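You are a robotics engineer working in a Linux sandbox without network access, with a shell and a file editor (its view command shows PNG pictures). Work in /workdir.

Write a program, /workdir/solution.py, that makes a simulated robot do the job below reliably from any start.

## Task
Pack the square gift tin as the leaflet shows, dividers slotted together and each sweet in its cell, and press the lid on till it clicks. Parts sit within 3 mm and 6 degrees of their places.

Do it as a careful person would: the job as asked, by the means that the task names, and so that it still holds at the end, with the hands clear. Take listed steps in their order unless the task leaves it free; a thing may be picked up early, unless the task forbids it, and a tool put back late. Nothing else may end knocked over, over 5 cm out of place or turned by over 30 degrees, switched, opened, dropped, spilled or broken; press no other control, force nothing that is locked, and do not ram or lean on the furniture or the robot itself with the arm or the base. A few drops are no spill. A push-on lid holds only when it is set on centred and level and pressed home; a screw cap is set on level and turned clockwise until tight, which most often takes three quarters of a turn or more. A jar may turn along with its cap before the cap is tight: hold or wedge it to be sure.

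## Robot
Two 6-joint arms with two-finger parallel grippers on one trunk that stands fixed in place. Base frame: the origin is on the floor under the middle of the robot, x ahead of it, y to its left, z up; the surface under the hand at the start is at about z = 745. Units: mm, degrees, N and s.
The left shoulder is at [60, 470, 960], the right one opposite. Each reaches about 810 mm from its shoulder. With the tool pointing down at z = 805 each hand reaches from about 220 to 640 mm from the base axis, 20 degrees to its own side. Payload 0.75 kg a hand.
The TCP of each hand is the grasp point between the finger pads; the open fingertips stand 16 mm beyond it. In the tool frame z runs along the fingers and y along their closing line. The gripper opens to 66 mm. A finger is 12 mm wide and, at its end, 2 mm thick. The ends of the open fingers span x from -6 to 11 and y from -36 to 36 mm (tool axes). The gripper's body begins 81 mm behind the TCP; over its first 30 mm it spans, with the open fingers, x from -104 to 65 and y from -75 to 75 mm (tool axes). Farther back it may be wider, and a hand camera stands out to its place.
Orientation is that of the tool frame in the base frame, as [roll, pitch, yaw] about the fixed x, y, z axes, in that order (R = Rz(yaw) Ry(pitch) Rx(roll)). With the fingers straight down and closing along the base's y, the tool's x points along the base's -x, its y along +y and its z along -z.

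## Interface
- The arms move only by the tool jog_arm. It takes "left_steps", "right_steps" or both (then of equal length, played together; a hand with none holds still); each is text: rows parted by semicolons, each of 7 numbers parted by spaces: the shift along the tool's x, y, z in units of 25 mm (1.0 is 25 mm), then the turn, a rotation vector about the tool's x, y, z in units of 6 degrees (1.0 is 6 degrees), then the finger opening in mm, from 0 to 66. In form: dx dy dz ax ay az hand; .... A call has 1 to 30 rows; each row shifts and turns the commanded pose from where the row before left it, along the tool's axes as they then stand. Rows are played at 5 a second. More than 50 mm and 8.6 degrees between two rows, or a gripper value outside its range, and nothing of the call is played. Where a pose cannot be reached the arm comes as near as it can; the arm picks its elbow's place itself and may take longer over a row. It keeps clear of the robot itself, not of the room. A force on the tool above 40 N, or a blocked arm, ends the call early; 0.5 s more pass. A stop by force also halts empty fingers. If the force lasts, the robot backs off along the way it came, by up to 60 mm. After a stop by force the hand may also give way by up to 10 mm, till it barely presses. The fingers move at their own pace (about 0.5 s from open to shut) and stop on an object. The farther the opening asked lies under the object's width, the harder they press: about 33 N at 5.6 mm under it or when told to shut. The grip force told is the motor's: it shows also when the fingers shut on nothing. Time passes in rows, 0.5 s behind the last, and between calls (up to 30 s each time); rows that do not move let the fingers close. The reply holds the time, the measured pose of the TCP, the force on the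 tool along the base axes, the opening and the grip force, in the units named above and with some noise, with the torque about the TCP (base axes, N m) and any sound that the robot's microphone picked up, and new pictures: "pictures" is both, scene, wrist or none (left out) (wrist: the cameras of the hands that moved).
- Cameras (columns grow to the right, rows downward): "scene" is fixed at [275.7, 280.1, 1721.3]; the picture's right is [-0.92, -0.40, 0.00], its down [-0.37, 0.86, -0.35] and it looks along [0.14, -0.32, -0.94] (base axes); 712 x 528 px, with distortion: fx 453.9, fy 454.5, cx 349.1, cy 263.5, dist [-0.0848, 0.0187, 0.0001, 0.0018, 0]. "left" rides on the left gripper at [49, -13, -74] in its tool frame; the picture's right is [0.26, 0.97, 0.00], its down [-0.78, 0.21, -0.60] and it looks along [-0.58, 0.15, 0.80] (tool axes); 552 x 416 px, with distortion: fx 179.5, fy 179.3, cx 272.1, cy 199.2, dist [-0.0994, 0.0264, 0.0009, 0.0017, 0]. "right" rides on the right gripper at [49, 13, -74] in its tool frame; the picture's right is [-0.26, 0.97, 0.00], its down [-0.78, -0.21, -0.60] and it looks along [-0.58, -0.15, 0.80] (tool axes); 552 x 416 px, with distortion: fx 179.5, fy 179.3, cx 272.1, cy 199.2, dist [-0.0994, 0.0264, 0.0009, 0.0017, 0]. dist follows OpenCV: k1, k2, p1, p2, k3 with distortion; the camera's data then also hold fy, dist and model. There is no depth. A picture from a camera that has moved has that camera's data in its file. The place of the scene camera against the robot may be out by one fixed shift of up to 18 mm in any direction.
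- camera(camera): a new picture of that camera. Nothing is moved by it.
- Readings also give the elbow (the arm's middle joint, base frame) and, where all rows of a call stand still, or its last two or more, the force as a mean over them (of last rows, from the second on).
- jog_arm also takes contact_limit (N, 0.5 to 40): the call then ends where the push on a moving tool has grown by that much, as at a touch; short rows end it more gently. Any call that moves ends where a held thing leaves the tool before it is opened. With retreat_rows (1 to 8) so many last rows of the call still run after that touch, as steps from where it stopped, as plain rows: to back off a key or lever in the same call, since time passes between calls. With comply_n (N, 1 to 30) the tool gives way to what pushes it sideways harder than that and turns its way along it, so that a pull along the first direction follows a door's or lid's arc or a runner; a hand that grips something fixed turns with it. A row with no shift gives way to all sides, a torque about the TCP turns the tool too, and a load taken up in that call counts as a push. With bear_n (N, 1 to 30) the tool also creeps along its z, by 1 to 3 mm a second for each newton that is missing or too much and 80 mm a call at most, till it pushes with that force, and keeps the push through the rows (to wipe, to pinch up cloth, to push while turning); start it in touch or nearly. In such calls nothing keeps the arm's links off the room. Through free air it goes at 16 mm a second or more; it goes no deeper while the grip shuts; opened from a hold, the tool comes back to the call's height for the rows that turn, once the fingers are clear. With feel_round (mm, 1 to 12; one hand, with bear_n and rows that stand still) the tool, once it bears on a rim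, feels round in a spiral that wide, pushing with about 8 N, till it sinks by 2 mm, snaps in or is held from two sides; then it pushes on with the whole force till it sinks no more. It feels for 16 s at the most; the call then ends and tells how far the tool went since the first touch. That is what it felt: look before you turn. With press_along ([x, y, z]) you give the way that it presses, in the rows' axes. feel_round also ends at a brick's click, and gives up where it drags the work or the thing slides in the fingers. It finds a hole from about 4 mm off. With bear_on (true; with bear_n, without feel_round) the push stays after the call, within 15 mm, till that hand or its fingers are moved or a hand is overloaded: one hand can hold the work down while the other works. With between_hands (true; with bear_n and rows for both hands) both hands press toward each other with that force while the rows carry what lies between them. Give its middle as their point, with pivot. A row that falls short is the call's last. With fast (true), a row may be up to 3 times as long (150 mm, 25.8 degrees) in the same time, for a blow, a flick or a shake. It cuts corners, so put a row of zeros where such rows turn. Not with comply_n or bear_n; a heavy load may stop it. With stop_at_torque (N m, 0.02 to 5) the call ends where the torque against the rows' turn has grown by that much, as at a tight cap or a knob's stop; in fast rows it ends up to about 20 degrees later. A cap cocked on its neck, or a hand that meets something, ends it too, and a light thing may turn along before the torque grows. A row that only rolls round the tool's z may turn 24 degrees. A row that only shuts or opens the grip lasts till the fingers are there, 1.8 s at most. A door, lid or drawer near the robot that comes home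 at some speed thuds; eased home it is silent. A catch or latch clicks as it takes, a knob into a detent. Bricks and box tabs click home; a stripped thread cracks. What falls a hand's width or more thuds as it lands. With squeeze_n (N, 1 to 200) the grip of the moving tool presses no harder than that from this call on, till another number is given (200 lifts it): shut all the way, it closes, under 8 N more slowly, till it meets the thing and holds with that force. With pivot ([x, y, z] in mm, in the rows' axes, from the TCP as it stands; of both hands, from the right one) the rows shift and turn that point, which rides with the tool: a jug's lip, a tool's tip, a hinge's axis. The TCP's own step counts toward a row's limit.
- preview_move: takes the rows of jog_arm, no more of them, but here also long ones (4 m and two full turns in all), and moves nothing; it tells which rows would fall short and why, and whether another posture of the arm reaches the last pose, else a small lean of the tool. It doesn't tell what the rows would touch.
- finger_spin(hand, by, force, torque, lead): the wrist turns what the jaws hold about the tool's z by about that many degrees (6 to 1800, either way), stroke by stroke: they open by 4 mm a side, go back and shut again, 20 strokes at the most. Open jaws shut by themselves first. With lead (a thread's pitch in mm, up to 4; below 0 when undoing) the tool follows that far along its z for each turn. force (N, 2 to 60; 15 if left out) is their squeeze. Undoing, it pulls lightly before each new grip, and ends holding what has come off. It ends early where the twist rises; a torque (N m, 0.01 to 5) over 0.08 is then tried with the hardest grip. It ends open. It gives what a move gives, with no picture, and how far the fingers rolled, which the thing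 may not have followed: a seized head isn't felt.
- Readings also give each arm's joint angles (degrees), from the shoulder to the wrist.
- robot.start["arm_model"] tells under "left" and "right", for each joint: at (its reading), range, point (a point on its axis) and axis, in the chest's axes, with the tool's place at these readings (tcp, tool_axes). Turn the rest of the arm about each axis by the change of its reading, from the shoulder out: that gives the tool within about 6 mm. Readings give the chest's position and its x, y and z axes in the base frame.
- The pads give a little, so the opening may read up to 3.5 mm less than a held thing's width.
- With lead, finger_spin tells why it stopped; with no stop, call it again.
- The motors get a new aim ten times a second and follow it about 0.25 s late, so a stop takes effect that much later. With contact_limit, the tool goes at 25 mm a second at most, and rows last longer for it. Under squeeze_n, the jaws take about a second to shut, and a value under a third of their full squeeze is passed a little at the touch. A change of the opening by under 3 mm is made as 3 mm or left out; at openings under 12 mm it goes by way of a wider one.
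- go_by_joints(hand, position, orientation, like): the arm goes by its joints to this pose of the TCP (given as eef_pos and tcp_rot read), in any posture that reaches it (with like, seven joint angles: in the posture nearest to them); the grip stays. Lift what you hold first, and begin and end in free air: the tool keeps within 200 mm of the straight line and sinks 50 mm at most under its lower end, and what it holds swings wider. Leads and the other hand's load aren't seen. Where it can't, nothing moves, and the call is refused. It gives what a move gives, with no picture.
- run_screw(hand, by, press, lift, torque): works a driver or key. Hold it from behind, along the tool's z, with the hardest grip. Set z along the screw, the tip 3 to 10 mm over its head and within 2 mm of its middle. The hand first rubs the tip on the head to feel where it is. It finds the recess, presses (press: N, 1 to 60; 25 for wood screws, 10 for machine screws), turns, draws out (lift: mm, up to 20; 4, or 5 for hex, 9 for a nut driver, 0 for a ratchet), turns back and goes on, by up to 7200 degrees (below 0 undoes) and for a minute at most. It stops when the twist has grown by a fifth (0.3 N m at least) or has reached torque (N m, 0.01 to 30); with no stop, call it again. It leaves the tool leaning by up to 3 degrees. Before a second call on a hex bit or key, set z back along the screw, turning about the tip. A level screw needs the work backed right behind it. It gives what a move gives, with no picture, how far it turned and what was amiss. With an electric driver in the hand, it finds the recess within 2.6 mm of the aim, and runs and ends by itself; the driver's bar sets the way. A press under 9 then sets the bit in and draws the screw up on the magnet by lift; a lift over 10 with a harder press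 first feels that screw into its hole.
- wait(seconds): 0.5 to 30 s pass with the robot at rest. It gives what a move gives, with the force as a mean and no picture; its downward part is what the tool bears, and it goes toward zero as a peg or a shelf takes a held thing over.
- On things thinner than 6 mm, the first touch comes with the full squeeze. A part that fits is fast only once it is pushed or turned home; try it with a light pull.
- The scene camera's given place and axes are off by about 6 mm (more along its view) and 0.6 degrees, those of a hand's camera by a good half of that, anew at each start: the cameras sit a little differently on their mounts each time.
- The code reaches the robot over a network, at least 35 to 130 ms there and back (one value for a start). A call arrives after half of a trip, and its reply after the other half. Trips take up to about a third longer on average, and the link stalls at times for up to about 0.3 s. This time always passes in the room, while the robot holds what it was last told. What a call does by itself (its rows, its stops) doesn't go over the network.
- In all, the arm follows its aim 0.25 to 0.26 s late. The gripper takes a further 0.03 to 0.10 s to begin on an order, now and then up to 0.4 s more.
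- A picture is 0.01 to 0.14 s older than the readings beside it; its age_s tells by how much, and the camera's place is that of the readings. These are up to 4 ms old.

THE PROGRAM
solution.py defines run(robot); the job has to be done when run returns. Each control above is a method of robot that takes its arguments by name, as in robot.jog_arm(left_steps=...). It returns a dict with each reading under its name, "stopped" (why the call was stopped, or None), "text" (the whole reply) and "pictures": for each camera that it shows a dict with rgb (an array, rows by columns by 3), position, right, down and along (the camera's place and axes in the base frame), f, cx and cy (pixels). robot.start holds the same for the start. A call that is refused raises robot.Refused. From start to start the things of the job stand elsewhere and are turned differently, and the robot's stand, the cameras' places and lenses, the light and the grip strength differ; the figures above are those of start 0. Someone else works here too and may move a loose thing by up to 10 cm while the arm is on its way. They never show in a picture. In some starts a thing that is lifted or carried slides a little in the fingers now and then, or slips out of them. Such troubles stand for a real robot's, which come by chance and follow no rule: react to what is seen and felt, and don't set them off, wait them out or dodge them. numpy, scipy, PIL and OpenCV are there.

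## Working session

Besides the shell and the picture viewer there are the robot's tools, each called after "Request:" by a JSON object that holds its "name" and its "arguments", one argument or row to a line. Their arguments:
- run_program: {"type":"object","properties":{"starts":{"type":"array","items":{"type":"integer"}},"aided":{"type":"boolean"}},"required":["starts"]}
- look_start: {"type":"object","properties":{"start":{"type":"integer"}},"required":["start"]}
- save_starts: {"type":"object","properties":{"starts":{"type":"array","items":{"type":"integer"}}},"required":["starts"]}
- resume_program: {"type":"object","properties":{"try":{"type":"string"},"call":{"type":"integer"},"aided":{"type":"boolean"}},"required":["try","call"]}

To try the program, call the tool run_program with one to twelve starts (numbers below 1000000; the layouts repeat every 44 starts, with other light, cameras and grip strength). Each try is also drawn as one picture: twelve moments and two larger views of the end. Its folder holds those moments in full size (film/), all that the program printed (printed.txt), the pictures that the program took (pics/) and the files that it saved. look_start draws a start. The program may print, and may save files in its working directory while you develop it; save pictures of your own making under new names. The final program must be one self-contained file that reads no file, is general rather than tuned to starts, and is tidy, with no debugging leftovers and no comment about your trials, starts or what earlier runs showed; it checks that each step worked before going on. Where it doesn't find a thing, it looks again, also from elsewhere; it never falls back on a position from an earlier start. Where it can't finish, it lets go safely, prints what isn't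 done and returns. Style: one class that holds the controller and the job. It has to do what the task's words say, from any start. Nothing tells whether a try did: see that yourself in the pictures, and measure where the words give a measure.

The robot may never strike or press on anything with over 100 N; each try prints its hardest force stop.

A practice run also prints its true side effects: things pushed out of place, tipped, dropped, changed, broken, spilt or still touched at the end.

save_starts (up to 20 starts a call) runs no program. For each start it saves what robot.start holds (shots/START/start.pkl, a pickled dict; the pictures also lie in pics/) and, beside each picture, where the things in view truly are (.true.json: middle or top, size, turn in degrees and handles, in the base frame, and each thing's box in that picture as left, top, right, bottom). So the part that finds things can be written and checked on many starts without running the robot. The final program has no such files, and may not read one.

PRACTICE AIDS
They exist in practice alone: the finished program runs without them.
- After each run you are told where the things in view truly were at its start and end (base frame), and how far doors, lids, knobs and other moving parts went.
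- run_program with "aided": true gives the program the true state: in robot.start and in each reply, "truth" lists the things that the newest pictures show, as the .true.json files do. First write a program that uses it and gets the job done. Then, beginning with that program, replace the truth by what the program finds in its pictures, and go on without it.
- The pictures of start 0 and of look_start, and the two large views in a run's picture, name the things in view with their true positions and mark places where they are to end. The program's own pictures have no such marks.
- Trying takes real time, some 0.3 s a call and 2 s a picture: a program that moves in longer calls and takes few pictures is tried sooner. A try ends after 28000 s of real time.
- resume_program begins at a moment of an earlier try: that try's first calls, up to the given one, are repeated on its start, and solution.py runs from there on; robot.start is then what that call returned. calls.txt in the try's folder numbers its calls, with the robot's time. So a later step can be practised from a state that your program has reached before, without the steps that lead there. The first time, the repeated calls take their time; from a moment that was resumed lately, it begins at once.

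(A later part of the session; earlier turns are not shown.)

```bash
cd /workdir && cat src/b_vis.py
```

```text
# ------------------------------------------------------------------------------------ vision

def project(view, points):
    local = (points - view.pose[:3, 3]) @ view.pose[:3, :3]
    depth = np.maximum(local[..., 2], 1e-3)
    x, y = np.clip(local[..., 0] / depth, -9, 9), np.clip(local[..., 1] / depth, -9, 9)
    k1, k2, p1, p2, k3 = view.dist
    r = x * x + y * y
    gain = 1 + np.polyval([k3, k2, k1, 0], np.minimum(r, view.field))
    bent = np.stack([x * gain + 2 * p1 * x * y + p2 * (r + 2 * x * x),
                     y * gain + 2 * p2 * x * y + p1 * (r + 2 * y * y)], -1)
    return bent * view.focal + view.centre


def in_picture(view, pixels, border=3):
    return np.all((pixels > border) & (pixels < np.array(view.rgb.shape[1::-1]) - 1 - border), -1)


def sample(image, pixels):
    return cv2.remap(image, pixels.astype(np.float32), None, cv2.INTER_LINEAR, borderMode=cv2.BORDER_REPLICATE)


def make_view(picture):
    pose = shift(*picture["position"])
    pose[:3, :3] = Rotation.from_matrix(np.array([picture[k] for k in ("right", "down", "along")]).T).as_matrix()
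    focal = np.array([picture["f"], picture.get("fy", picture["f"])])
    centre = np.array([picture["cx"], picture["cy"]]) - 0.5
    return SimpleNamespace(rgb=np.asarray(picture["rgb"], np.float32), pose=pose, focal=focal, centre=centre,
                           dist=picture.get("dist", np.zeros(5)), field=1.6 * np.sum((centre / focal) ** 2),
                           side=None, hands=[])


def ramp(value, low, high):
    return np.clip((value - low) / (high - low), 0, 1)


def colour(name, rgb):
    """How surely (0 to 1) each pixel has the named colour."""
    r, g, b = np.moveaxis(rgb / (rgb.max(-1, keepdims=True) + 12), -1, 0)
    if name == "green":
        return ramp(g - np.maximum(r, b), 0.03, 0.14)
    if name == "red":
        return ramp(r - g - np.abs(g - b), 0.22, 0.42)
    return ramp(g - b, 0.05, 0.14) * ramp(2 * g - r - b, -0.12, -0.04) * ramp(r - g, -0.05, -0.01)


# Each kind of edge: the colour mix that rises outward across it, the colour that must end there,
# and the rise that counts as a clear edge.
EDGE_KINDS = {"rim": ((1, -2, 1), None, 24), "floor": ((0, 0, -1), None, 20), "red": ((-1, 2, -1), None, 40),
              "frill": ((0.3, -1.3, 0.4), None, 20), "dark": ((0.3, 0.4, 0.3), None, 40),
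              "green": ((0.8, 0, 0.2), "green", 24), "orange": ((-0.55, 0, 1), None, 36),
              "brown": ((-0.3, 1, 0.1), None, 32)}


def edge(kind, start, end, outward, spacing=4.0):
    """Points along a straight edge, with its direction and a step toward its outer side."""
    start, end = np.array(start, float), np.array(end, float)
    length = np.linalg.norm(end - start)
    count = max(1, round(length / spacing))
    points = start + np.outer((np.arange(count) + 0.5) / count, end - start)
    return kind, points, np.tile((end - start) / length, (count, 1)), np.tile(np.array(outward, float), (count, 1))


def outline(kind, size, eye, spacing, bevel=0.0):
    """The edges of a box that part it from its background as seen from the eye."""
    half = np.array(size) / 2
    middle = np.array([0, 0, half[2]])
    edges = []
    for along, sa, sb in itertools.product(range(3), (1, -1), (1, -1)):
        axis, a, b = np.roll(np.eye(3), -along, 0) * [[1], [sa], [sb]]
        at = middle + (a + b) * half
        if ((eye - at) @ a > 0) != ((eye - at) @ b > 0) and half[along] > 2:
            outward = np.cross(axis, eye - at)
            outward *= np.sign(outward @ (a + b)) / np.linalg.norm(outward)
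            at = at + bevel * (outward - a - b)
            run = axis * (half - bevel - 1)
            edges.append(edge(kind, at - run, at + run, outward, spacing[along]))
    return edges


def square(edges_of_side, eye):
    """The edges of one side of a square thing, repeated on all four."""
    edges = []
    for k in range(4):
        quarter = turn("z", 90 * k)[:3, :3]
        edges += [(kind, *(part @ quarter.T for part in parts)) for kind, *parts in edges_of_side(eye @ quarter)]
    return edges


def tin_edges(eye):
    def side(eye):
        band = (1.95, 0, -13 if eye[0] - TIN_OUT > 0.02 * (eye[2] - TIN_TOP) else 0)
        edges = [edge("rim", (91.2, -86, TIN_TOP), (91.2, 86, TIN_TOP), band)]
        for a, b in ((-86, -38), (-22, 22), (38, 86)):
            kind, points, along, outward = edge("floor", (TIN_IN, a, TIN_FLOOR), (TIN_IN, b, TIN_FLOOR), (1, 0, 0))
            mouth = points + (eye - points) * (TIN_TOP - TIN_FLOOR) / (eye[2] - TIN_FLOOR)
            seen = np.abs(mouth[:, :2]).max(1) < TIN_IN - 5
            edges.append((kind, points[seen], along[seen], outward[seen]))
        return edges
    return square(side, eye)


def lid_edges(eye):
    half, top = SIZE["lid"][0] / 2, SIZE["lid"][2]

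    def side(eye):
        z = LID_BEAD if eye[0] > half else top
        return [edge("rim", (LID_PRINT, -80, top), (LID_PRINT, 80, top), (half - LID_PRINT, 0, 0)),
                edge("red", (half, -86, z), (half, 86, z), (1, 0, 0))]
    return square(side, eye)


def snowball_edges(eye):
    angle = np.radians(np.arange(0, 360, 10.0))
    outward = np.c_[np.cos(angle), np.sin(angle), 0 * angle]
    points = outward * FRILL_RADIUS + (0, 0, FRILL_TOP)
    sight = eye - points
    seen = np.sum(sight * outward, 1) > -0.3 * sight[:, 2]
    return [("frill", points[seen], np.cross((0, 0, 1), outward)[seen], outward[seen])]


def finger_edges(eye):
    one = [edge("dark", (9.6, 2.2, 12.1), (13.5, 11.1, -7.5), (0.5, 1, 0.5), 2.5),
           edge("dark", (7.6, 0, 15.67), (-0.3, 0, 15.67), (0, -1, 0.5), 1.3),
           edge("dark", (-3.3, 0.57, 10), (-14.5, 3.68, -21), (-0.3, -1, 0), 4)]
    return [(kind, (points + (0, SHOWN_GAP / 2, 0)) * flip, along * flip, outward * flip)
            for kind, points, along, outward in one for flip in ((1, 1, 1), (1, -1, 1))]


EDGES = {"tin": tin_edges, "lid": lid_edges, "snowball": snowball_edges, "fingers": finger_edges,
         "card": lambda eye: outline("green", SIZE["card"], eye, (4, 4, 2)),
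         "fudge": lambda eye: outline("brown", SIZE["fudge"], eye, (2, 2, 2.5), 1.5),
         "blondie": lambda eye: outline("orange", SIZE["blondie"], eye, (2, 2, 2.5), 1.5)}


def edge_strength(kind, profiles, width):
    """How clearly an edge shows at each half pixel of each profile; 1 is a clear edge."""
    mix, inside, clear = EDGE_KINDS[kind]
    signal = profiles @ np.float32(mix) / clear
    strength = 4 * ndimage.gaussian_filter1d(signal, 1.2, axis=1, order=1)
    if kind == "rim":
        ridge = -10 * ndimage.gaussian_filter1d(signal, 2, axis=1, order=2)
        strength = np.where(width[:, None] < 2.6, ridge, strength)
    if inside:
        member = colour(inside, profiles)
        ends = ndimage.maximum_filter1d(np.roll(member, 3, 1), 3, axis=1) - np.roll(member, -4, 1)
        strength *= ramp(ndimage.maximum_filter1d(ends, 3, axis=1), 0.1, 0.5)
    return strength


def visible_edges(view, kind, pose, solids=(), alike=()):
    """The edge points of a thing that no solid hides and that lie on no like-coloured one, by kind of edge.

    Each has its pixel, the edge's direction and outward normal there, the width of the band
    outside it, and its motion along the normal per unit of the thing's own twist.
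    """
    eye = view.pose[:3, 3]
    edges = sorted(EDGES[kind](carry(inverse(pose), eye)), key=lambda e: e[0])
    for name, group in itertools.groupby(edges, key=lambda e: e[0]):
        points, along, outward = (np.concatenate(part) for part in list(zip(*group))[1:])
        world = carry(pose, points)
        pixels = project(view, world)
        seen = in_picture(view, pixels) & ~blocked(eye, world, [*view.hands, *solids])
        seen &= ~blocked(eye, world, alike, 0, 9)
        if seen.any():
            points, along, outward, pixels = points[seen], along[seen], outward[seen], pixels[seen]
            flow = np.stack([project(view, carry(pose, points + 0.1 * axis)) - pixels for axis in np.eye(3)], -1) * 10
            tangent = np.einsum("nij,nj->ni", flow, along)
            tangent /= np.linalg.norm(tangent, axis=1, keepdims=True) + 1e-9
            normal = tangent[:, ::-1] * (1, -1)
            width = np.einsum("ni,nij,nj->n", normal, flow, outward)
            normal *= np.where(width < 0, -1, 1)[:, None]
            pull = np.einsum("ni,nij->nj", normal, flow)
            yield SimpleNamespace(name=name, pixels=pixels, tangent=tangent, normal=normal, width=np.abs(width),
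                                  motion=np.c_[pull, np.radians(np.cross(points, pull))])


def search_edges(view, kind, pose, radius, solids, alike):
    """Looks across each visible edge point, up to radius pixels either way.

    Gives the strengths found, each point's motion and where on its profile the edge is expected.
    """
    steps = np.arange(-2 * radius - 8, 2 * radius + 9) / 2
    found = [(np.zeros((0, len(steps) - 14)), np.zeros((0, 6)), np.zeros(0))]
    for part in visible_edges(view, kind, pose, solids, alike):
        line = part.pixels[:, None] + part.normal[:, None] * steps[:, None]
        profiles = np.mean([sample(view.rgb, line + k * part.tangent[:, None]) for k in (-1.5, -0.5, 0.5, 1.5)], 0)
        found.append((edge_strength(part.name, profiles, part.width)[:, 7:-7], part.motion,
                      np.where((part.name == "rim") & (part.width < 2.6), part.width / 2, 0)))
    return [np.concatenate(part) for part in zip(*found)]


def vote(strength, motion, mean, spread):
    """The twist that lays most edge points on an edge, by a narrowing random search."""
    random = np.random.default_rng(0)
    middle = strength.shape[1] // 2
    votes = np.pad(ramp(strength, 0.25, 1), ((0, 0), (1, 1)))
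    tries = mean + random.normal(size=(4000, 6)) * spread
    for blur in np.geomspace(max(middle / 6, 2), 2, 6):
        smooth = ndimage.gaussian_filter1d(ndimage.maximum_filter1d(votes, int(blur) | 1, axis=1), blur / 1.5, axis=1)
        smooth[:, [0, -1]] = 0
        index = np.clip(np.rint(2 * tries @ motion.T).astype(int) + middle + 1, 0, votes.shape[1] - 1)
        score = smooth[np.arange(len(motion)), index].sum(1) - 0.3 * np.sum(((tries - mean) / spread) ** 2, 1)
        best = tries[np.argsort(-score)[:60]]
        a, b, c = random.integers(60, size=(3, 1500))
        tries = np.r_[best, best[a // 2] + 0.45 * (best[b] - best[c])]
    return best[0]


def nearest_peaks(strength, expected, radius):
    """Offset (pixels) and weight of the edge on each profile that is clearest and nearest."""
    before, here, after = strength[:, :-2], strength[:, 1:-1], strength[:, 2:]
    place = (np.arange(here.shape[1]) - here.shape[1] // 2) / 2 - expected[:, None]
    merit = np.where((here >= before) & (here > after), here, 0) / (1 + (place / radius) ** 2)
    at = np.arange(len(here)), merit.argmax(1)
    curve = np.minimum(before[at] - 2 * here[at] + after[at], -1e-6)
    offset = place[at] + np.clip((before[at] - after[at]) / curve, -1, 1) / 4
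    return offset, ramp(here[at], 0.3, 1) * (merit[at] > 0)


def fit(kind, guess, views, spread, radius=6, solids=(), alike=()):
    """Refines a thing's pose on its edges. Spread is the guess's doubt in the thing's own axes.

    The result holds the pose, how many edge points agree with it, their share of those that
    should show, and the pose's information matrix.
    """
    spread = np.array(spread, float)
    result = SimpleNamespace(pose=guess, count=0.0, share=0.0, information=np.zeros((6, 6)))
    for span in [r for r in (radius, radius // 3) if r > 4] + [4, 2, 2]:
        found = [search_edges(view, kind, result.pose, span, solids, alike) for view in views]
        strength, motion, expected = (np.concatenate(part) for part in zip(*found))
        if len(motion) < 6:
            result.count = result.share = 0.0
            break
        back = untwist(inverse(result.pose) @ guess)
        if span > 4:
            result.pose = result.pose @ twist(vote(strength, motion, back, spread))
            continue
        offset, clear = nearest_peaks(strength, expected, span)
        step = np.zeros(6)
        for scale in np.geomspace(span / 2, 0.4, 5):
            weight = clear / (1 + ((motion @ step - offset) / scale) ** 2) / 0.7 ** 2
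            result.information = motion.T @ (motion * weight[:, None])
            step = np.linalg.solve(result.information + np.diag(spread ** -2),
                                   motion.T @ (weight * offset) + back / spread ** 2)
        result.pose = result.pose @ twist(step)
        result.count = float(np.sum((clear > 0.15) & (np.abs(motion @ step - offset) < 0.9)))
        result.share = result.count / len(motion)
    return result


# What each thing looks like from above: the height to look at, the score that is worth a closer look,
# and zones (feature, weight, from, to) given as distances outside its footprint.
LOOKS = {"tin": (TIN_TOP, 0.1, [("rim", 0.7, -4, 4), ("cream", 0.3, -22, -5), ("cream", -0.4, 6, 16),
                                ("rim", -1.0, -93, -9)]),
         "lid": (17, 0.4, [("red", 0.8, -10, -1), ("red", -0.8, 6, 16), ("rim", 0.5, -96, -14)]),
         "card": (22, 0.35, [("green", 1, -2, 1.5), ("green", -0.7, 12, 22), ("red", -1, -2, 20)]),
         "fudge": (16, 0.55, [("dark", 1, -8, -1), ("dark", -1, 8, 14)]),
         "blondie": (13, 0.5, [("orange", 1, -16, -1), ("orange", -1, 7, 13)]),
         "snowball": (FRILL_TOP, 0.25, [("line", 1, -2, 2), ("line", -1, -17, -7), ("line", -0.5, 9, 14),
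                                        ("dark", -2, -17, -5), ("orange", -2, -17, 0)])}


def features(view, pixels, pitch):
    """Maps (0 to 1) of what marks the things, on a level plane whose points show at these pixels."""
    smooth = cv2.GaussianBlur(view.rgb, (0, 0), 0.6)
    redness = smooth @ np.float32([1, -2, 1]) / (cv2.dilate(smooth[..., 0], np.ones((5, 5))) + 40)
    thin = cv2.morphologyEx(np.maximum(redness, -0.03), cv2.MORPH_TOPHAT, np.ones((9, 9)))
    rgb = sample(view.rgb, pixels)
    r, g, b = np.moveaxis(rgb / (cv2.medianBlur(np.uint8(rgb), int(80 / pitch) | 1) + np.float32(8)), -1, 0)
    line = cv2.morphologyEx(g, cv2.MORPH_BLACKHAT, cv2.getStructuringElement(cv2.MORPH_ELLIPSE, (7, 7)))
    maps = {name: colour(name, rgb) for name in ("green", "red", "cream")}
    maps.update(rim=sample(cv2.dilate(ramp(thin, 0.06, 0.16), np.ones((2, 2))), pixels), line=ramp(line, 0.04, 0.16),
                dark=ramp(g, 0.8, 0.62) * ramp(g - b, 0.22, 0.12), orange=ramp(g - b, 0.08, 0.18) * ramp(r, 0.4, 0.55))
    return maps


def find(kind, view, area, count=1, solids=(), foot=None):
    """The likeliest places of a kind of thing within an area (x from, x to, y from, y to), best first."""
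    height, least, zones = LOOKS[kind]
    length, width, _ = SIZE[kind]
    pitch = 3.0 if width > 100 else 1.5
    foot = TABLE + (FOOT[kind] if foot is None else foot)
    extent = math.ceil((math.hypot(length, width) / 2 + 22) / pitch)
    xs, ys = (np.arange(low - extent * pitch, high + extent * pitch, pitch) for low, high in (area[:2], area[2:]))
    plane = np.stack(np.meshgrid(xs, ys, [foot + height], indexing="ij"), -1)[:, :, 0]
    pixels = project(view, plane)
    free = ~blocked(view.pose[:3, 3], plane[::3, ::3].reshape(-1, 3), [*view.hands, *solids])
    free = np.kron(free.reshape(plane[::3, ::3].shape[:2]), np.ones((3, 3)))[:len(xs), :len(ys)]
    seen = in_picture(view, pixels) * free
    maps = {name: np.float32(feature * seen) for name, feature in features(view, pixels, pitch).items()}
    grid = np.stack(np.meshgrid(*[np.arange(-extent, extent + 1) * pitch] * 2, indexing="ij"), -1)
    best, heading = np.full(seen.shape, -9.0), np.zeros(seen.shape)
    for yaw in range(0, PERIOD[kind], 3 if length > 100 else 15):
        local = np.abs(grid @ turn("z", yaw)[:2, :2])
        outside = np.hypot(*local.T) - length / 2 if kind == "snowball" else (local - (length / 2, width / 2)).max(-1)
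        kernels = {}
        for name, weight, low, high in zones:
            zone = (outside >= low) & (outside <= high)
            kernels[name] = kernels.get(name, 0) + weight * zone / zone.sum()
        score = sum(cv2.filter2D(maps[name], -1, np.float32(kernel)) for name, kernel in kernels.items())
        heading[score > best] = yaw
        best = np.maximum(best, score)
    best, heading, plane = (part[extent:-extent, extent:-extent] for part in (best, heading, plane))
    places = []
    while len(places) < count and best.max() > least:
        at = np.unravel_index(best.argmax(), best.shape)
        places.append((best[at], shift(*plane[at][:2], foot) @ turn("z", heading[at])))
        best[overlaps(kind, places[-1][1], plane)] = -9
    return places


def overlaps(kind, pose, points):
    """Whether a thing of the same kind at these points would be the one at this pose."""
    local = np.abs(carry(inverse(pose), points))
    return (local[..., 0] < 0.85 * SIZE[kind][0]) & (local[..., 1] < max(0.85 * SIZE[kind][1], 24))


def marks(view, pose, points, step, solids=()):
    """Colours at those points of a thing that show, and on both sides of each, one step away."""
    world = carry(pose, np.array(points, float) + np.multiply.outer((0, 1, -1), step)[:, None])
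    pixels = project(view, world)
    hidden = blocked(view.pose[:3, 3], world.reshape(-1, 3), [*view.hands, *solids]).reshape(3, -1)
    return np.log(sample(view.rgb, pixels) + 20)[:, np.all(in_picture(view, pixels) & ~hidden, 0)]


def guide_evidence(view, tin):
    """Above zero where the dark guides show on the walls that this pose of the tin puts them on."""
    points = list(itertools.product((-86, 86), (-33, -27, 27, 33), (12, 18, 24, 30)))
    here, *beside = marks(view, tin, points, (0, 19, 0), [placed(wall, tin) for wall in TIN_WALLS])[..., 1]
    return float(np.sum(np.clip(np.min(beside, 0) - here, 0, 0.4) - 0.15))


def notches(view, card):
    """How much a divider's top edge differs at the slots from the edge beside them."""
    found = []
    for slot in (-SLOT, SLOT):
        points = list(itertools.product(slot + np.arange(-3, 4), [0], (25, 28)))
        here, before, after = marks(view, card, points, (9, 0, 0))
        if len(here) == len(points):
            change = np.linalg.norm(here - (before + after) / 2, axis=1) - np.linalg.norm(before - after, axis=1) / 2
            found.append(np.sort(change)[-4:].mean())
    return min(found, default=0.22)


def along_pecan(view, fudge):
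    """The pose of a piece of fudge, turned so that its x axis runs along the oval pecan."""
    points = np.array(list(itertools.product(range(-12, 13), range(-12, 13), [PECAN])))
    warmth = sample(view.rgb, project(view, carry(fudge, points))[None])[0] @ (1, 0, -1)
    nut = points[warmth >= np.percentile(warmth, 72)]
    return fudge @ turn("z", 90 * (nut[:, 1].std() > nut[:, 0].std()))


def table_edge(view, known):
    """The x of the table's front edge, which is known to lie before that x."""
    xs = np.arange(known + 12, 130, -2.0)
    plane = np.stack(np.meshgrid(xs, np.arange(-160, 161, 8.0), [TABLE], indexing="ij"), -1)[:, :, 0]
    pixels = project(view, plane)
    seen = in_picture(view, pixels) & ~blocked(view.pose[:3, 3], plane.reshape(-1, 3), view.hands).reshape(len(xs), -1)
    blue = np.log(sample(view.rgb, pixels)[..., 2] + 20)
    for row in range(6, len(xs)):
        both = seen[row] & seen[row - 6]
        if both.sum() < 8 or np.mean(blue[row - 6, both] - blue[row, both] > 0.25) > 0.7:
            return xs[row]
    return known
```

```bash
cd /workdir && cat src/c_plan.py; cat rs.sh lg.sh build.sh ed.py sv.py
```

```text
# ---------------------------------------------------------------------------------- planning

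# How each thing is held: height of the hold over its foot, how far the fingertips reach beyond
# the hold, its width there, and the squeeze (soft food dents from 7 N on).
HOLDS = {"tin": SimpleNamespace(height=38.0, depth=0.0, width=2.5, squeeze=200),
         "lid": SimpleNamespace(height=36.0, depth=9.0, width=27.0, squeeze=200),
         "card": SimpleNamespace(height=14.0, depth=0.0, width=2.4, squeeze=200),
         "blondie": SimpleNamespace(height=9.5, depth=0.0, width=32.0, squeeze=3),
         "fudge": SimpleNamespace(height=12.5, depth=0.0, width=29.0, squeeze=3),
         "snowball": SimpleNamespace(height=16.0, depth=4.0, width=32.0, squeeze=3)}
LET_GO = 5.0                        # by so much the fingers open in a cell
HOVER = TABLE + TIN_TOP + 16.0      # a carried thing's foot stays this high
FINGER_ENDS = corners((-1.3, 8.9, 0, 0.6, 15.7)), corners((-15.9, 17, 4.1, 19.1, -25))
HAND = np.r_[corners((-104, 65, -75, 75, -81), (-50, 50, -50, 50, -200), (0, 0, -36, 36, 16)), [(85, 0, -70)]]


def reachable(side, pose):
    wrist = pose[:3, 3] - WRIST * pose[:3, 2]
    if not 230 < np.linalg.norm(wrist - shoulder(side)) < REACH or pose[0, 3] < 245:
        return False
    q = joints_for(side, pose)
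    return abs(q[3]) < 95 and 16 < q[4] < 118 and abs(q[5]) < 155


def within_reach(side, pose):
    """The pose, leaned outward about the fingertips as far as the arm needs to get there."""
    tip = carry(pose, TIP)
    pivot = shift(*tip) @ turn("z", bearing(side, tip))
    for lean in range(0, 40, 2):
        leaned = pivot @ turn("y", -lean) @ inverse(pivot) @ pose
        if joints_for(side, leaned)[2] > 22:
            break
    return leaned


def lookout(side, x, y, way):
    """A tool pose whose camera sees that spot of the table from so far, clear of the fingers."""
    outward = bearing(side, (x, y))
    for lean in range(-4, 60, 4):
        pose = shift(x, y, TABLE) @ turn("z", outward) @ turn("y", 180 - lean) @ shift(0.14 * way - 49, 0, 74 - way)
        pose = shift(z=max(0, CLEAR - carry(pose, TIP)[2])) @ pose
        if reachable(side, pose):
            return pose
    return None


def viewpoints(side, camera, mount, gap, things, solids=(), other=None):
    """Tool poses from which the hand's camera measures these things (kind, pose, doubt) well, best first.

    They keep clear of the other hand, if its tool pose is given.
    """
    random = np.random.default_rng(1)
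    middle = things[0][1][:3, 3] * (1, 1, 0) + (0, 0, TABLE + TIN_TOP)
    found = []
    for _ in range(6000):
        around, slant, way, swing, lean, spin = random.uniform((60, 0, 160, -50, 0, -130), (300, 62, 330, 50, 42, 130))
        eye = middle + way * (turn("z", around) @ turn("y", slant))[:3, 2]
        tool = (shift(*eye) @ turn("z", bearing(side, eye) + swing) @ turn("y", 180 - lean) @ turn("z", spin)
                @ shift(*-mount[:3, 3]))
        hand = carry(tool, HAND)
        x, y, z = carry(inverse(tool @ mount), middle)
        if not (abs(x) < z and -z < y < -0.1 * z and hand[:, 2].min() > CLEAR and hand[:, 0].max() < middle[0] + 130):
            continue
        if not reachable(side, tool):
            continue
        if other is not None and (distance.cdist(hand, carry(other, HAND)).min() < 110 or apart(tool, other) < 150
                                  or SIGN[side] * (tool[1, 3] - other[1, 3]) < 60):
            continue
        view = SimpleNamespace(**{**vars(camera), "pose": tool @ mount, "hands": gripper(tool, gap)})
        worth = 0.0
        for kind, pose, doubt in things:
            motion = np.concatenate([np.zeros((1, 6))] + [e.motion for e in visible_edges(view, kind, pose, solids)])
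            worth += np.linalg.slogdet(motion.T @ motion + np.diag(1 / np.square(doubt)))[1] + 3 * math.log(len(motion))
        found.append((worth, tool))
        if len(found) == 300:
            break
    return [tool for _, tool in sorted(found, key=lambda item: -item[0])]


def varied(side, poses, count, known):
    """Picks the poses whose joint angles differ most from each other and from the known ones."""
    joints = np.array([joints_for(side, pose) for pose in poses])
    weights, chosen, known = (2, 1, 1, 1, 1, 0.5), [], list(known)
    for _ in range(count):
        index = distance.cdist(joints * weights, np.array(known) * weights).min(1).argmax() if known else 0
        known.append(joints[index])
        chosen.append(poses[index])
    return chosen


def finger_room(tool, gap):
    """Least distance of the fingers from the rim and from the dividers round their cell, in the tin's frame."""
    cell = CELL * np.round(carry(tool, TIP) / CELL)
    low, high = (np.concatenate([carry(frame, end) for frame in finger_frames(tool, gap)]) for end in FINGER_ENDS)
    at_rim, at_dividers = (low + (high - low) * ((z - low[:, 2:]) / (high - low)[:, 2:])
                           for z in (TIN_TOP, TIN_FLOOR + SIZE["card"][2]))
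    return min(TIN_IN - np.abs(at_rim[:, :2]).max(), SLOT - 1.2 - np.abs(at_dividers - cell)[:, :2].max())


def grips(kind):
    """Ways to hold a thing: a cost, and the tool's pose in the thing's frame."""
    hold = HOLDS[kind]
    spots = {"tin": [((x / 40) ** 2, shift(x, y)) for x in (-50, -25, 0, 25, 50) for y in (-91.2, 91.2)],
             "lid": [(0, turn("z", yaw)) for yaw in range(0, 90, 15)],
             "card": [(0, shift()), (15, shift(-48))]}.get(kind, [(0, shift())])
    for (cost, spot), lean in itertools.product(spots, range(-20, 41 if kind == "lid" else 33, 4)):
        yield cost + (lean / 10) ** 2, spot @ shift(z=hold.height) @ pointing_down(0, lean) @ shift(z=hold.depth)


def in_cell(kind, pose, tin):
    return kind in SWEETS and np.abs(carry(inverse(tin), pose[:3, 3])[:2]).max() < TIN_IN


def stances(kind, pose, tin):
    """The turns in which a symmetric thing may be taken or put; in a cell it may be tipped off the wall."""
    rolls = (0, -4, 4, -7, 7) if in_cell(kind, pose, tin) and apart(pose, tin) > SLOT else (0,)
    return [SimpleNamespace(angle=angle, cost=(roll / 6) ** 2, pose=turn("z", angle) @ tipped(kind, roll))
            for angle in range(0, 360, PERIOD[kind]) for roll in rolls]


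def tipped(kind, roll):
    return shift(z=SIZE[kind][1] / 2 * abs(math.sin(math.radians(roll)))) @ turn("x", roll)


def strain(side, kind, pose, grip, tin):
    """What it costs a hand to hold a thing at this pose, infinite where it cannot."""
    tool = pose @ grip
    if not (reachable(side, tool) and reachable(side, shift(z=max(20, HOVER - pose[2, 3])) @ tool)):
        return math.inf
    near_tin = apart(pose, tin) < 230 and kind != "lid"
    if carry(tool, HAND[:4])[:, 2].min() < TABLE + (TIN_TOP + 4 if near_tin else 30):
        return math.inf
    q = joints_for(side, tool)
    cost = (q[5] / 110) ** 4 + (q[3] / 70) ** 2 + 4 * (30 / q[2]) ** 3 + 8 / q[4]
    if in_cell(kind, pose, tin):
        room = finger_room(inverse(tin) @ tool, HOLDS[kind].width + LET_GO)
        cost += math.inf if room < -2.5 else 0.8 * max(0, 3 - room) ** 2
    return cost


def plan(side, kind, source, target, tin):
    """The easiest way for a hand to take a thing from one pose to another; its cost is infinite if there is none.

    The tin has to end in the very heading asked for, and the fudge should, for its pecan's sake.
    """
    takes, puts = stances(kind, source, tin), stances(kind, target, tin)
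    change = np.subtract.outer([take.angle for take in takes], [put.angle for put in puts])
    fine = np.where(change % {"tin": 360, "fudge": 180}.get(kind, 1), math.inf if kind == "tin" else 10, 0)
    best = SimpleNamespace(cost=math.inf)
    for cost, grip in sorted(grips(kind), key=lambda item: item[0]):
        if cost > best.cost:
            break
        first = [take.cost + strain(side, kind, source @ take.pose, grip, tin) for take in takes]
        if min(first) == math.inf:
            continue
        last = [put.cost + strain(side, kind, target @ put.pose, grip, tin) for put in puts]
        costs = cost + np.add.outer(first, last) + fine
        if costs.min() < best.cost:
            i, j = np.unravel_index(costs.argmin(), costs.shape)
            best = SimpleNamespace(side=side, cost=costs.min(), grip=grip, take=takes[i].pose, put=puts[j].pose)
    return best


def route(kind, source, place, tin, empty_cells):
    """The first leg of the easiest way to a place in the tin: direct, or to an empty cell for the other hand."""
    ways = [SimpleNamespace(**vars(plan(side, kind, source, tin @ place, tin)), stop=place) for side in OTHER]
    for cell in empty_cells if min(way.cost for way in ways) > 18 else []:
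        way = SimpleNamespace(**vars(plan(RIGHT, kind, source, tin @ cell, tin)), stop=cell)
        way.cost += 6 + plan(LEFT, kind, tin @ cell, tin @ place, tin).cost
        ways.append(way)
    return min(ways, key=lambda way: way.cost)


def border(pose, length, width):
    """Points all round a rectangle."""
    x, y = np.linspace(-length / 2, length / 2, 20), np.linspace(-width / 2, width / 2, 20)
    return carry(pose, [(a, b, 0) for a, b in [*itertools.product(x, y[[0, -1]]), *itertools.product(x[[0, -1]], y)]])


def tin_spots(tin, obstacles, edge_x):
    """Free spots to slide the tin to, those that serve both arms best first."""
    def overhang(pose):
        return edge_x - carry(pose, corners((-TIN_OUT, TIN_OUT, -TIN_OUT, TIN_OUT, 0)))[:, 0].min()

    def room(pose):
        sides = np.abs(carry(inverse(pose), obstacles)[:, :2]).max(1).min(initial=500) - TIN_OUT
        off_leaflet = 0.5 * (tin[0, 3] - pose[0, 3]) + 8 - 0.3 * abs(pose[1, 3] - tin[1, 3])
        return np.array([sides - 14, pose[0, 3] - edge_x - 72, off_leaflet])

    def cost(pose):
        left, right = (math.hypot(*(pose[:3, 3] - shoulder(side))[:2]) for side in (LEFT, RIGHT))
        return ((max(0, left - 560) / 16) ** 2 + (max(0, right - 520) / 36) ** 2 + max(0, overhang(pose) + 5) / 8
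                + (wrap(yaw_of(pose), 90) / 20) ** 2 + apart(pose, tin) / 150)

    square_up = -wrap(yaw_of(tin), 90)
    spots = [shift(x, y) @ level(tin, TABLE) @ turn("z", square_up * part)
             for x in range(-260, 1, 10) for y in range(-200, 201, 10) for part in (0, 0.5, 0.8, 1)]
    needed = np.minimum(room(tin) - 1, 0)
    for spot in sorted(spots, key=cost):
        if all(np.all(room(blend(tin, spot, part)) >= needed) for part in np.linspace(1, 0.1, 10)):
            yield spot


def explain(sightings, mounts):
    """The joint offsets, camera mounts and places of the tin that agree best with all sightings.

    A sighting holds what one hand's camera saw of its own fingers (stay None) or of the tin during
    one of its stays at one place.
    """
    places = {seen.stay: level(seen.pose, TABLE) for seen in sightings if seen.stay is not None}
    doubt = np.array([1, 1, 1, 2.5, 2.5, 2.5, 3.5, 3.5, 3.5, 0.35, 0.35, 0.35])

    def model(x):
        hands = dict(zip(mounts, x[:24].reshape(2, 12) * doubt))
        return SimpleNamespace(offset={side: part[:6] for side, part in hands.items()},
                               mount={side: mounts[side] @ twist(part[6:]) for side, part in hands.items()},
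                               tin={stay: places[stay] @ shift(a, b) @ turn("z", c)
                                    for stay, (a, b, c) in zip(places, x[24:].reshape(-1, 3))})

    def errors(x):
        now, parts = model(x), [x[:24], x[24:] / 100]
        for seen in sightings:
            pose = now.mount[seen.side] @ seen.from_camera
            if seen.stay is not None:
                pose = inverse(now.tin[seen.stay]) @ tool_pose(seen.side, seen.joints + now.offset[seen.side]) @ pose
            parts.append(seen.weight @ untwist(pose))
        return np.concatenate(parts)

    solution = least_squares(errors, np.zeros(24 + 3 * len(places)), method="lm", ftol=1e-4)
    return model(solution.x), 2 * solution.cost

#!/bin/bash
# rs.sh RUN N [code]
cd /workdir; printf 'def main(j):\n    j.restore("%s", %s)\n    %s\n' $1 $2 "${3:-j.fill()}" > exp/resume.py; ./build.sh dev exp/resume.py
#!/bin/bash
# compact log
grep -v -E "fit tin|learn " /workdir/runs/$1/log.txt | sed -E 's/ trim \[[^]]*\]//; s/  +/ /g; s/\[ /[/g; s/ \]/]/g'
#!/bin/bash
# build.sh final | build.sh dev [exp/file.py]
cd /workdir
if [ "$1" = final ]; then cat src/[a-y]_*.py > solution.py; else cat src/[a-z]_*.py $2 > solution.py; fi
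python -m py_compile solution.py && wc -l solution.py
def sub(p,a,b):
    p='/workdir/src/'+p+'.py'; s=open(p).read(); assert s.count(a)==1,(p,a,s.count(a)); open(p,'w').write(s.replace(a,b))
def fn(p,name,new):
    """replace a whole def"""
    import re
    p='/workdir/src/'+p+'.py'; L=open(p).read().split('\n')
    i=[k for k,l in enumerate(L) if re.match(r'( {4})?def %s\('%name,l)]; assert len(i)==1,(name,i); i=i[0]
    ind=len(L[i])-len(L[i].lstrip()); j=i+1
    while j<len(L) and (not L[j].strip() or len(L[j])-len(L[j].lstrip())>ind): j+=1
    k=j
    while not L[j-1].strip(): j-=1
    open(p,'w').write('\n'.join(L[:i]+(new.strip('\n').split('\n')+L[j:] if new else L[k:])))
from vt import *
# sv.py run ncols scale idx...
V=load(sys.argv[1])
if len(sys.argv)==2: print([(v.number,v.tag.split('/')[-1]) for v in V]); sys.exit()
sc=float(sys.argv[3]); raw=sc<0; sc=abs(sc)
cv2.imwrite('v/a.png',mont([label(bgr(V[int(i)],sc),i) if raw else shown(V[int(i)],sc) for i in sys.argv[4:]],int(sys.argv[2])))
```

```bash
cd /workdir && cut -c1-210 runs/015_start0/log.txt | sed 's/trim \[[^]]*\]//' | tail -150
```

```text
      #61 move l [403.5 293.3 829. ] miss [-0.6  0.1 -1.2]  F [-0.1, -0.1, -1.7] gap 1.5
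      #62 move l [348.7 -24.  828.8] miss [-1.6 -0.5 -0. ]  F [1.7, -3.7, -0.5] gap 1.5
    fit tin [17, 18] at [378.3 -28.4 744.2] 168.9 d [ 0.4 -1.7 -0.8 -0.1  0.6  0.3] n 267 0.89
    fit tin [17] at [378.7 -28.4 744.2] 169.0 d [-0.4 -0.  -0.  -0.1 -0.2  0.1] n 130 1.00
    fit tin [18] at [377.6 -28.6 743.6] 168.9 d [ 0.6  0.3 -0.5  0.1 -0.3 -0. ] n 149 0.90
    fit card [17, 18] at [347.1 -21.7 814.5] -102.2 d [-2.8 -0.6 -0.4  0.3 -0.6 -0.4] n 53 0.84
   follow card in tin [31.2  -0.7  70.59] [-0.02 -0.6  88.91] tip [ 2.77  0.68 14.32]
      #65 move l [347.7 -28.2 823.6] miss [-0.2 -0.1  0.4]  F [1.9, -4.0, -0.4] gap 1.5
    fit tin [19, 20] at [378.8 -28.8 744.4] 169.3 d [-0.6  0.3 -0.6 -0.1  0.3  0.4] n 209 0.76
    fit tin [19] at [379.  -28.5 744.4] 169.2 d [-0.1 -0.3  0.1 -0.1 -0.1 -0.1] n 108 0.99
    fit tin [20] at [377.5 -28.8 743.8] 169.0 d [ 1.3  0.3 -0.6  0.1 -0.2 -0.4] n 146 0.90
    fit card [19, 20] at [348.  -24.9 810.2] -100.3 d [-1.6  0.4  0.8  0.4  3.3  0.7] n 50 0.86
   follow card in tin [30.66  1.8  66.  ] [ 0.63 -0.81 90.41] tip [ 3.6   0.37 13.73]
      #68 move l [348.3 -28.7 812.4] miss [ 0.5  0.5 -0.6]  F [-0.8, 0.2, -0.9] gap 1.5
      #69 move l [349.1 -24.3 811.4] miss [ 1.2 -0.2 -0.4]  F [0.1, -0.1, -1.2] gap 1.5
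      #70 move l [349.6 -22.3 800.4] miss [-0.2 -0.8  2. ]  F [-4.1, 4.0, 0.1] gap 1.5
    fit tin [21, 22] at [378.5 -27.3 744.2] 168.8 d [ 0.6 -1.4 -0.8 -0.2  0.6 -0.5] n 223 0.91
    fit tin [21] at [378.7 -27.4 744.3] 168.9 d [-0.3  0.1  0.1 -0.  -0.1  0.1] n 83 0.99
    fit tin [22] at [377.9 -27.6 743.7] 168.7 d [ 0.5  0.4 -0.5  0.  -0.3 -0.1] n 146 0.91
    fit card [21, 22] at [349.6 -20.4 787.8] -101.0 d [-0.   0.  -0.6 -0.2  0.8 -0.1] n 35 0.80
   follow card in tin [29.17 -1.27 43.95] [-0.63 -3.18 90.2 ] tip [ 3.4   0.27 14.38]
      #73 move l [348.1 -24.9 797.3] miss [2.9 0.3 2.6]  F [0.6, -0.2, -0.2] gap 1.5
      #74 move l [348.1 -24.9 797.3] miss [2.9 0.5 1.1]  F [-1.2, 2.1, -0.6] gap 1.5
      #75 move l [348.1 -24.9 797.3] miss [ 1.  -0.2  0.5]  F [1.4, -2.1, 0.5] gap 1.5
      #76 move l [348.1 -24.9 797.3] miss [ 0.9 -0.2 -0.4]  F [3.4, -5.0, -1.0] gap 1.5
    fit tin [23, 24] at [378.4 -28.9 744.2] 169.1 d [-0.2  1.6 -0.8 -0.2  0.7  0.3] n 216 0.89
    fit tin [23] at [378.7 -29.1 744.2] 169.3 d [-0.3  0.1  0.  -0.  -0.1  0.1] n 87 1.00
    fit tin [24] at [377.7 -29.1 743.7] 169.1 d [ 0.6  0.3 -0.5  0.  -0.4 -0.1] n 143 0.92
    fit card [23, 24] at [349.6 -21.8 782.1] -101.2 d [ 0.   0.  -0.4 -0.1 -1.1 -0.1] n 34 0.85
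TROUBLE the card does not show in the fingers
      #79 move l [349.  -25.1 829.4] miss [-0.1 -0.4 -0.3]  F [2.4, -4.8, -0.7] gap 1.5
SNAP 264 ('card', array([30.,  0.,  4.])) t 456
      #79 fingers r (0,) {} 0.0 25.5
      #80 move r [ 310.1 -262.3  877. ] miss [ 0.5 -1.2 -0.3]  F [0.1, -0.4, -1.4] gap 0.0
      #81 move l [347.5 -26.7 828.2] miss [ 0.1 -0.4  0.8]  F [2.5, -3.0, -1.5] gap 1.5
    fit tin [25, 26] at [378.3 -28.5 744.4] 169.2 d [ 0.2 -0.3 -0.6 -0.1  0.6  0.1] n 234 0.83
    fit tin [25] at [378.7 -28.5 744.4] 169.2 d [-0.4 -0.1 -0.  -0.1 -0.2  0. ] n 116 1.00
    fit tin [26] at [377.4 -28.6 743.7] 169.1 d [ 0.8  0.3 -0.7  0.1 -0.4 -0.1] n 147 0.89
    fit card [25, 26] at [348.5 -20.1 814.7] -100.8 d [-3.6 -0.4  0.   0.4  0.8  0.1] n 55 0.87
   follow card in tin [30.06 -2.88 70.65] [ 0.55  0.88 89.97] tip [ 6.77  0.77 14.45]
      #84 move l [346.9 -32.5 824.2] miss [-0.8 -0.1 -0.6]  F [-0.4, 1.1, -1.4] gap 1.5
    fit tin [27, 28] at [378.7 -30.7 744.8] 169.2 d [-0.8  2.1 -0.2  0.1  0.1 -0.1] n 185 0.68
    fit tin [27] at [378.7 -30.7 744.8] 169.3 d [-0.  -0.  -0.  -0.2  0.   0.1] n 106 0.98
    fit tin [28] at [377.  -30.  744.3] 169.2 d [ 1.8 -0.4 -0.5  0.1 -0.1  0. ] n 152 0.94
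    fit card [27, 28] at [347.5 -26.3 808.5] -100.8 d [-0.7  0.8 -0.1 -0.3  0.3  0. ] n 44 0.76
   follow card in tin [31.39  1.61 63.77] [ 0.5  -3.56 90.01] tip [ 7.41 -0.07 14.57]
      #87 move l [347.4 -33.9 814.1] miss [-1.7 -1.7  3.3]  F [0.8, -0.7, -0.6] gap 1.5
      #88 move l [347.4 -33.9 814.1] miss [-2.3  0.2 -0. ]  F [-3.2, 4.5, -0.4] gap 1.5
      #89 move l [347.4 -33.9 814.1] miss [-0.4 -1.2  1. ]  F [-1.8, 3.3, -1.2] gap 1.5
      #90 move l [347.4 -33.9 814.1] miss [-1.1 -0.6  1.4]  F [-3.3, 5.7, -0.2] gap 1.5
      #91 move l [347.4 -33.9 814.1] miss [1.5 0.3 1.5]  F [-1.4, 2.5, 0.1] gap 1.5
      #92 move l [347.4 -33.9 814.1] miss [ 0.6  1.1 -0.4]  F [-3.5, 5.6, -1.0] gap 1.5
      #93 move l [348.2 -29.5 813.1] miss [ 0.4  0.2 -2.4]  F [1.2, -1.6, -0.2] gap 1.5
      #94 move l [348.6 -27.6 802.1] miss [ 0.5 -0.8 -1.4]  F [-1.2, 0.9, -2.0] gap 1.5
    fit tin [29, 30] at [378.4 -31.  744.6] 168.6 d [ 0.3  0.3 -0.4  0.1  0.3 -0.5] n 164 0.67
    fit tin [29] at [378.7 -31.  744.4] 169.0 d [-0.3 -0.  -0.1 -0.1  0.   0.3] n 78 0.93
    fit tin [30] at [377.4 -30.2 744.1] 169.0 d [ 1.1 -0.6 -0.4 -0.  -0.2  0.4] n 144 0.90
    fit card [29, 30] at [350.3 -22.1 785.4] -100.9 d [ 0.  -0.2 -0.2 -0.2 -0.6 -0.2] n 38 0.88
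   follow card in tin [29.06 -3.03 41.  ] [-0.22 -4.61 90.54] tip [ 7.56  0.09 14.74]
      #97 move l [347.3 -32.3 798.2] miss [ 2.3 -0.   1.2]  F [-0.2, -0.2, 0.2] gap 1.5
      #98 move l [347.3 -32.3 798.2] miss [ 2.1 -1.1  1.1]  F [1.2, -1.2, -0.3] gap 1.5
      #99 move l [347.3 -32.3 798.2] miss [ 1.2 -0.5 -1. ]  F [2.1, -3.8, -1.3] gap 1.5
      #100 move l [347.3 -32.3 798.2] miss [-0.4  1.1 -0.7]  F [-2.5, 4.3, -1.0] gap 1.5
      #101 move l [347.3 -32.3 798.2] miss [-0.4 -0.6 -0.7]  F [3.6, -4.3, 0.1] gap 1.5
    fit tin [31, 32] at [377.7 -32.2 744.4] 169.3 d [ 0.4  1.4 -0.6  0.   0.3  0.6] n 191 0.79
    fit tin [31] at [378.1 -32.3 744.3] 169.6 d [-0.4 -0.  -0.1 -0.1 -0.   0.3] n 77 0.93
    fit tin [32] at [376.8 -31.7 744.2] 169.6 d [ 1.  -0.3 -0.2 -0.  -0.2  0.3] n 150 0.97
    fit card [31, 32] at [348.1 -25.5 783. ] -101.4 d [-0.  -0.2  0.3  0.1 -5.1  0. ] n 35 0.92
   follow card in tin [30.17 -1.1  38.77] [ 0.06 -5.29 89.38] tip [ 8.85  0.33 13.66]
  OFFSET card [30.  0.  4.] [-1.1  -0.17 34.77  0.03 -5.29 -0.62]
TROUBLE the divider hangs on the rim
      #104 move l [346.8 -32.9 829.4] miss [-0.3  0.6 -2.7]  F [3.9, -7.2, -0.8] gap 1.5
SNAP 289 ('card', array([30.,  0.,  4.])) t 484
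      #104 fingers r (0,) {} 0.0 25.3
      #105 move r [ 309.5 -266.1  877. ] miss [ 0.4  0.  -0.4]  F [1.0, -0.3, -1.7] gap 0.0
      #106 move l [346.5 -35.3 827.9] miss [-0.8 -0.4 -2.2]  F [4.0, -5.9, -0.7] gap 1.5
    fit tin [33, 34] at [378.1 -31.2 744.4] 170.2 d [-0.2 -1.1 -0.6 -0.2  0.4  0.9] n 204 0.72
    fit tin [33] at [378.2 -30.9 744.5] 170.0 d [-0.1 -0.3  0.1 -0.1 -0.2 -0.1] n 116 1.00
    fit tin [34] at [376.9 -31.5 743.6] 169.8 d [ 1.1  0.5 -0.8  0.2 -0.2 -0.4] n 157 0.95
    fit card [33, 34] at [347.  -28.4 811.5] -100.4 d [ 1.4  0.2 -0.6  0.4  0.3  0.5] n 44 0.83
   follow card in tin [30.58  2.3  67.31] [ 0.11  0.23 89.4 ] tip [ 7.37  0.18 14.31]
      #109 move l [346.4 -36.2 824.2] miss [-0.3  1.9 -1.4]  F [0.5, -0.6, -1.1] gap 1.5
      #110 move l [346.4 -36.2 824.2] miss [-0.1  0.  -1.5]  F [1.6, -2.6, -0.4] gap 1.5
    fit tin [35, 36] at [377.9 -31.2 744.3] 170.1 d [ 0.2 -0.  -0.7 -0.1  0.4 -0. ] n 194 0.71
    fit tin [35] at [378.1 -31.  744.4] 170.0 d [-0.2 -0.2  0.1 -0.1 -0.1 -0.1] n 111 1.00
    fit tin [36] at [376.5 -31.3 743.6] 169.8 d [ 1.3  0.4 -0.7  0.2 -0.2 -0.3] n 150 0.93
    fit card [35, 36] at [347.3 -30.2 806.7] -99.9 d [ 0.3  0.1 -1.3 -0.5 -1.5 -0.2] n 59 0.88
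   follow card in tin [29.85  4.13 62.59] [-0.58 -5.23 89.96] tip [ 7.49 -0.01 15.38]
      #113 move l [346.2 -35.1 814.2] miss [ 1.  -1.   1.2]  F [1.2, -1.5, -0.3] gap 1.5
      #114 move l [346.2 -35.1 814.2] miss [-0.9 -0.5  0.6]  F [1.7, -2.8, -0.3] gap 1.5
      #115 move l [347.  -30.7 813.2] miss [-1.   0.8 -3.1]  F [-0.5, 0.6, -1.5] gap 1.5
      #116 move l [347.4 -28.7 802.2] miss [-1.1 -0.8  2.9]  F [-3.1, 6.6, -0.1] gap 1.5
    fit tin [37, 38] at [377.6 -30.8 744. ] 169.9 d [ 0.3 -0.3 -1.  -0.1  0.7 -0.3] n 219 0.86
    fit tin [37] at [378.  -30.8 744. ] 169.9 d [-0.4 -0.1 -0.  -0.  -0.2  0.1] n 94 1.00
    fit tin [38] at [376.9 -31.1 743.5] 169.7 d [ 0.6  0.5 -0.6  0.1 -0.3 -0.1] n 153 0.94
    fit card [37, 38] at [347.4 -23.2 789.6] -100.5 d [-0.  -0.2  0.4  0.2 -0.4 -0.3] n 37 0.82
   follow card in tin [30.53 -2.3  45.98] [ 0.07 -4.47 89.72] tip [ 7.62  0.31 14.91]
      #119 move l [346.4 -33.1 797.6] miss [ 2.1 -0.1  1.6]  F [3.0, -3.9, 0.7] gap 1.5
      #120 move l [346.4 -33.1 797.6] miss [1.2 0.7 0.6]  F [-0.1, -0.5, -0.3] gap 1.5
      #121 move l [346.4 -33.1 797.6] miss [-0.7 -1.6  3.6]  F [1.8, -3.6, 0.5] gap 1.5
      #122 move l [346.4 -33.1 797.6] miss [-1.  -0.5 -0.8]  F [1.7, -3.6, 0.1] gap 1.5
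      #123 move l [346.4 -33.1 797.6] miss [-0.9  0.1 -1.7]  F [0.8, -2.1, -0.7] gap 1.5
      #124 move l [346.4 -33.1 797.6] miss [-0.6  0.2 -1.4]  F [0.4, -2.2, 0.2] gap 1.5
    fit tin [39, 40] at [377.  -33.7 744.3] 170.4 d [ 0.1  2.9 -0.7 -0.1  0.6  0.6] n 231 0.94
    fit tin [39] at [377.4 -33.8 744.3] 170.6 d [-0.4  0.1 -0.  -0.  -0.1  0.2] n 93 1.00
    fit tin [40] at [376.4 -33.7 744. ] 170.5 d [ 0.6  0.2 -0.3  0.  -0.3  0. ] n 152 1.00
    fit card [39, 40] at [346.9 -25.2 781.9] -99.6 d [-0.1 -0.1  0.7  0.2 -4.4  0.5] n 36 0.90
   follow card in tin [30.72 -3.38 37.92] [ 0.25 -4.44 90.02] tip [ 8.76  0.36 13.61]
  OFFSET card [30.  0.  4.] [-3.38 -0.72 33.92  0.25 -4.44  0.03]
      #127 move l [346.  -37.4 777.6] miss [ 3.7 -1.5  7.8]  F [-3.1, 4.7, 3.8] gap 1.5
    fit tin [41, 42] at [379.6 -38.9 744.5] 171.0 d [-3.4  4.8 -0.5 -0.2  0.1  0.6] n 138 0.83
    fit tin [41] at [379.6 -38.9 744.5] 171.0 d [-0. -0.  0. -0. -0. -0.] n 92 1.00
    fit tin [42] at [377.9 -39.  744.2] 170.8 d [ 1.6  0.3 -0.3  0.1 -0.  -0.2] n 83 1.00
    fit card [41, 42] at [351.3 -30.3 772.4] -98.6 d [-0.   0.2  0.7  0.3 -3.1  1.1] n 34 0.83
TROUBLE the card does not show in the fingers
      #130 move l [349.7 -38.9 828.7] miss [0.3 0.  0.4]  F [-3.3, 7.2, -1.4] gap 1.5
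SNAP 315 ('card', array([30.,  0.,  4.])) t 513
      #130 fingers r (0,) {} 0.0 25.4
      #131 move r [ 311.6 -275.1  877. ] miss [-0.7 -0.5 -1. ]  F [-1.3, -0.1, -1.9] gap 0.0
Traceback (most recent call last):
  File "solution.py", line 1458, in run
    try: main(job)
         ~~~~^^^^^
  File "solution.py", line 1466, in main
    j.arms[LEFT].trim*=0; j.arms[RIGHT].trim*=0; j.spot=j.tin; j.loose=[t for t in j.loose if t.kind=='lid']; j.loose[0].notched=0; j.fill()
                                                                                                                                    ~~~~~~^^
  File "solution.py", line 1382, in fill
    self.persist(self.pack, kind, place)
    ~~~~~~~~~~~~^^^^^^^^^^^^^^^^^^^^^^^^
  File "solution.py", line 1283, in persist
    return step(*arguments)
  File "solution.py", line 1439, in pack
    s.snap((kind, place[:3, 3])); super().pack(kind, place)
                                  ~~~~~~~~~~~~^^^^^^^^^^^^^
  File "solution.py", line 1367, in pack
    {"card": self.slot_card, "lid": self.set_lid}.get(kind, self.set_sweet)(way)
    ~~~~~~~~~~~~~~~~~~~~~~~~~~~~~~~~~~~~~~~~~~~~~~~~~~~~~~~~~~~~~~~~~~~~~~~^^^^^
  File "solution.py", line 1207, in slot_card
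    self.bring(side, target)
    ~~~~~~~~~~^^^^^^^^^^^^^^
  File "solution.py", line 1172, in bring
    self.move(side, over, 24, straight=False)
    ~~~~~~~~~^^^^^^^^^^^^^^^^^^^^^^^^^^^^^^^^
  File "solution.py", line 1419, in move
    super().move(side, pose, *a, **k)
    ~~~~~~~~~~~~^^^^^^^^^^^^^^^^^^^^^
  File "solution.py", line 885, in move
    raise RuntimeError(f"the {side} arm does not reach that far")
RuntimeError: the left arm does not reach that far
```

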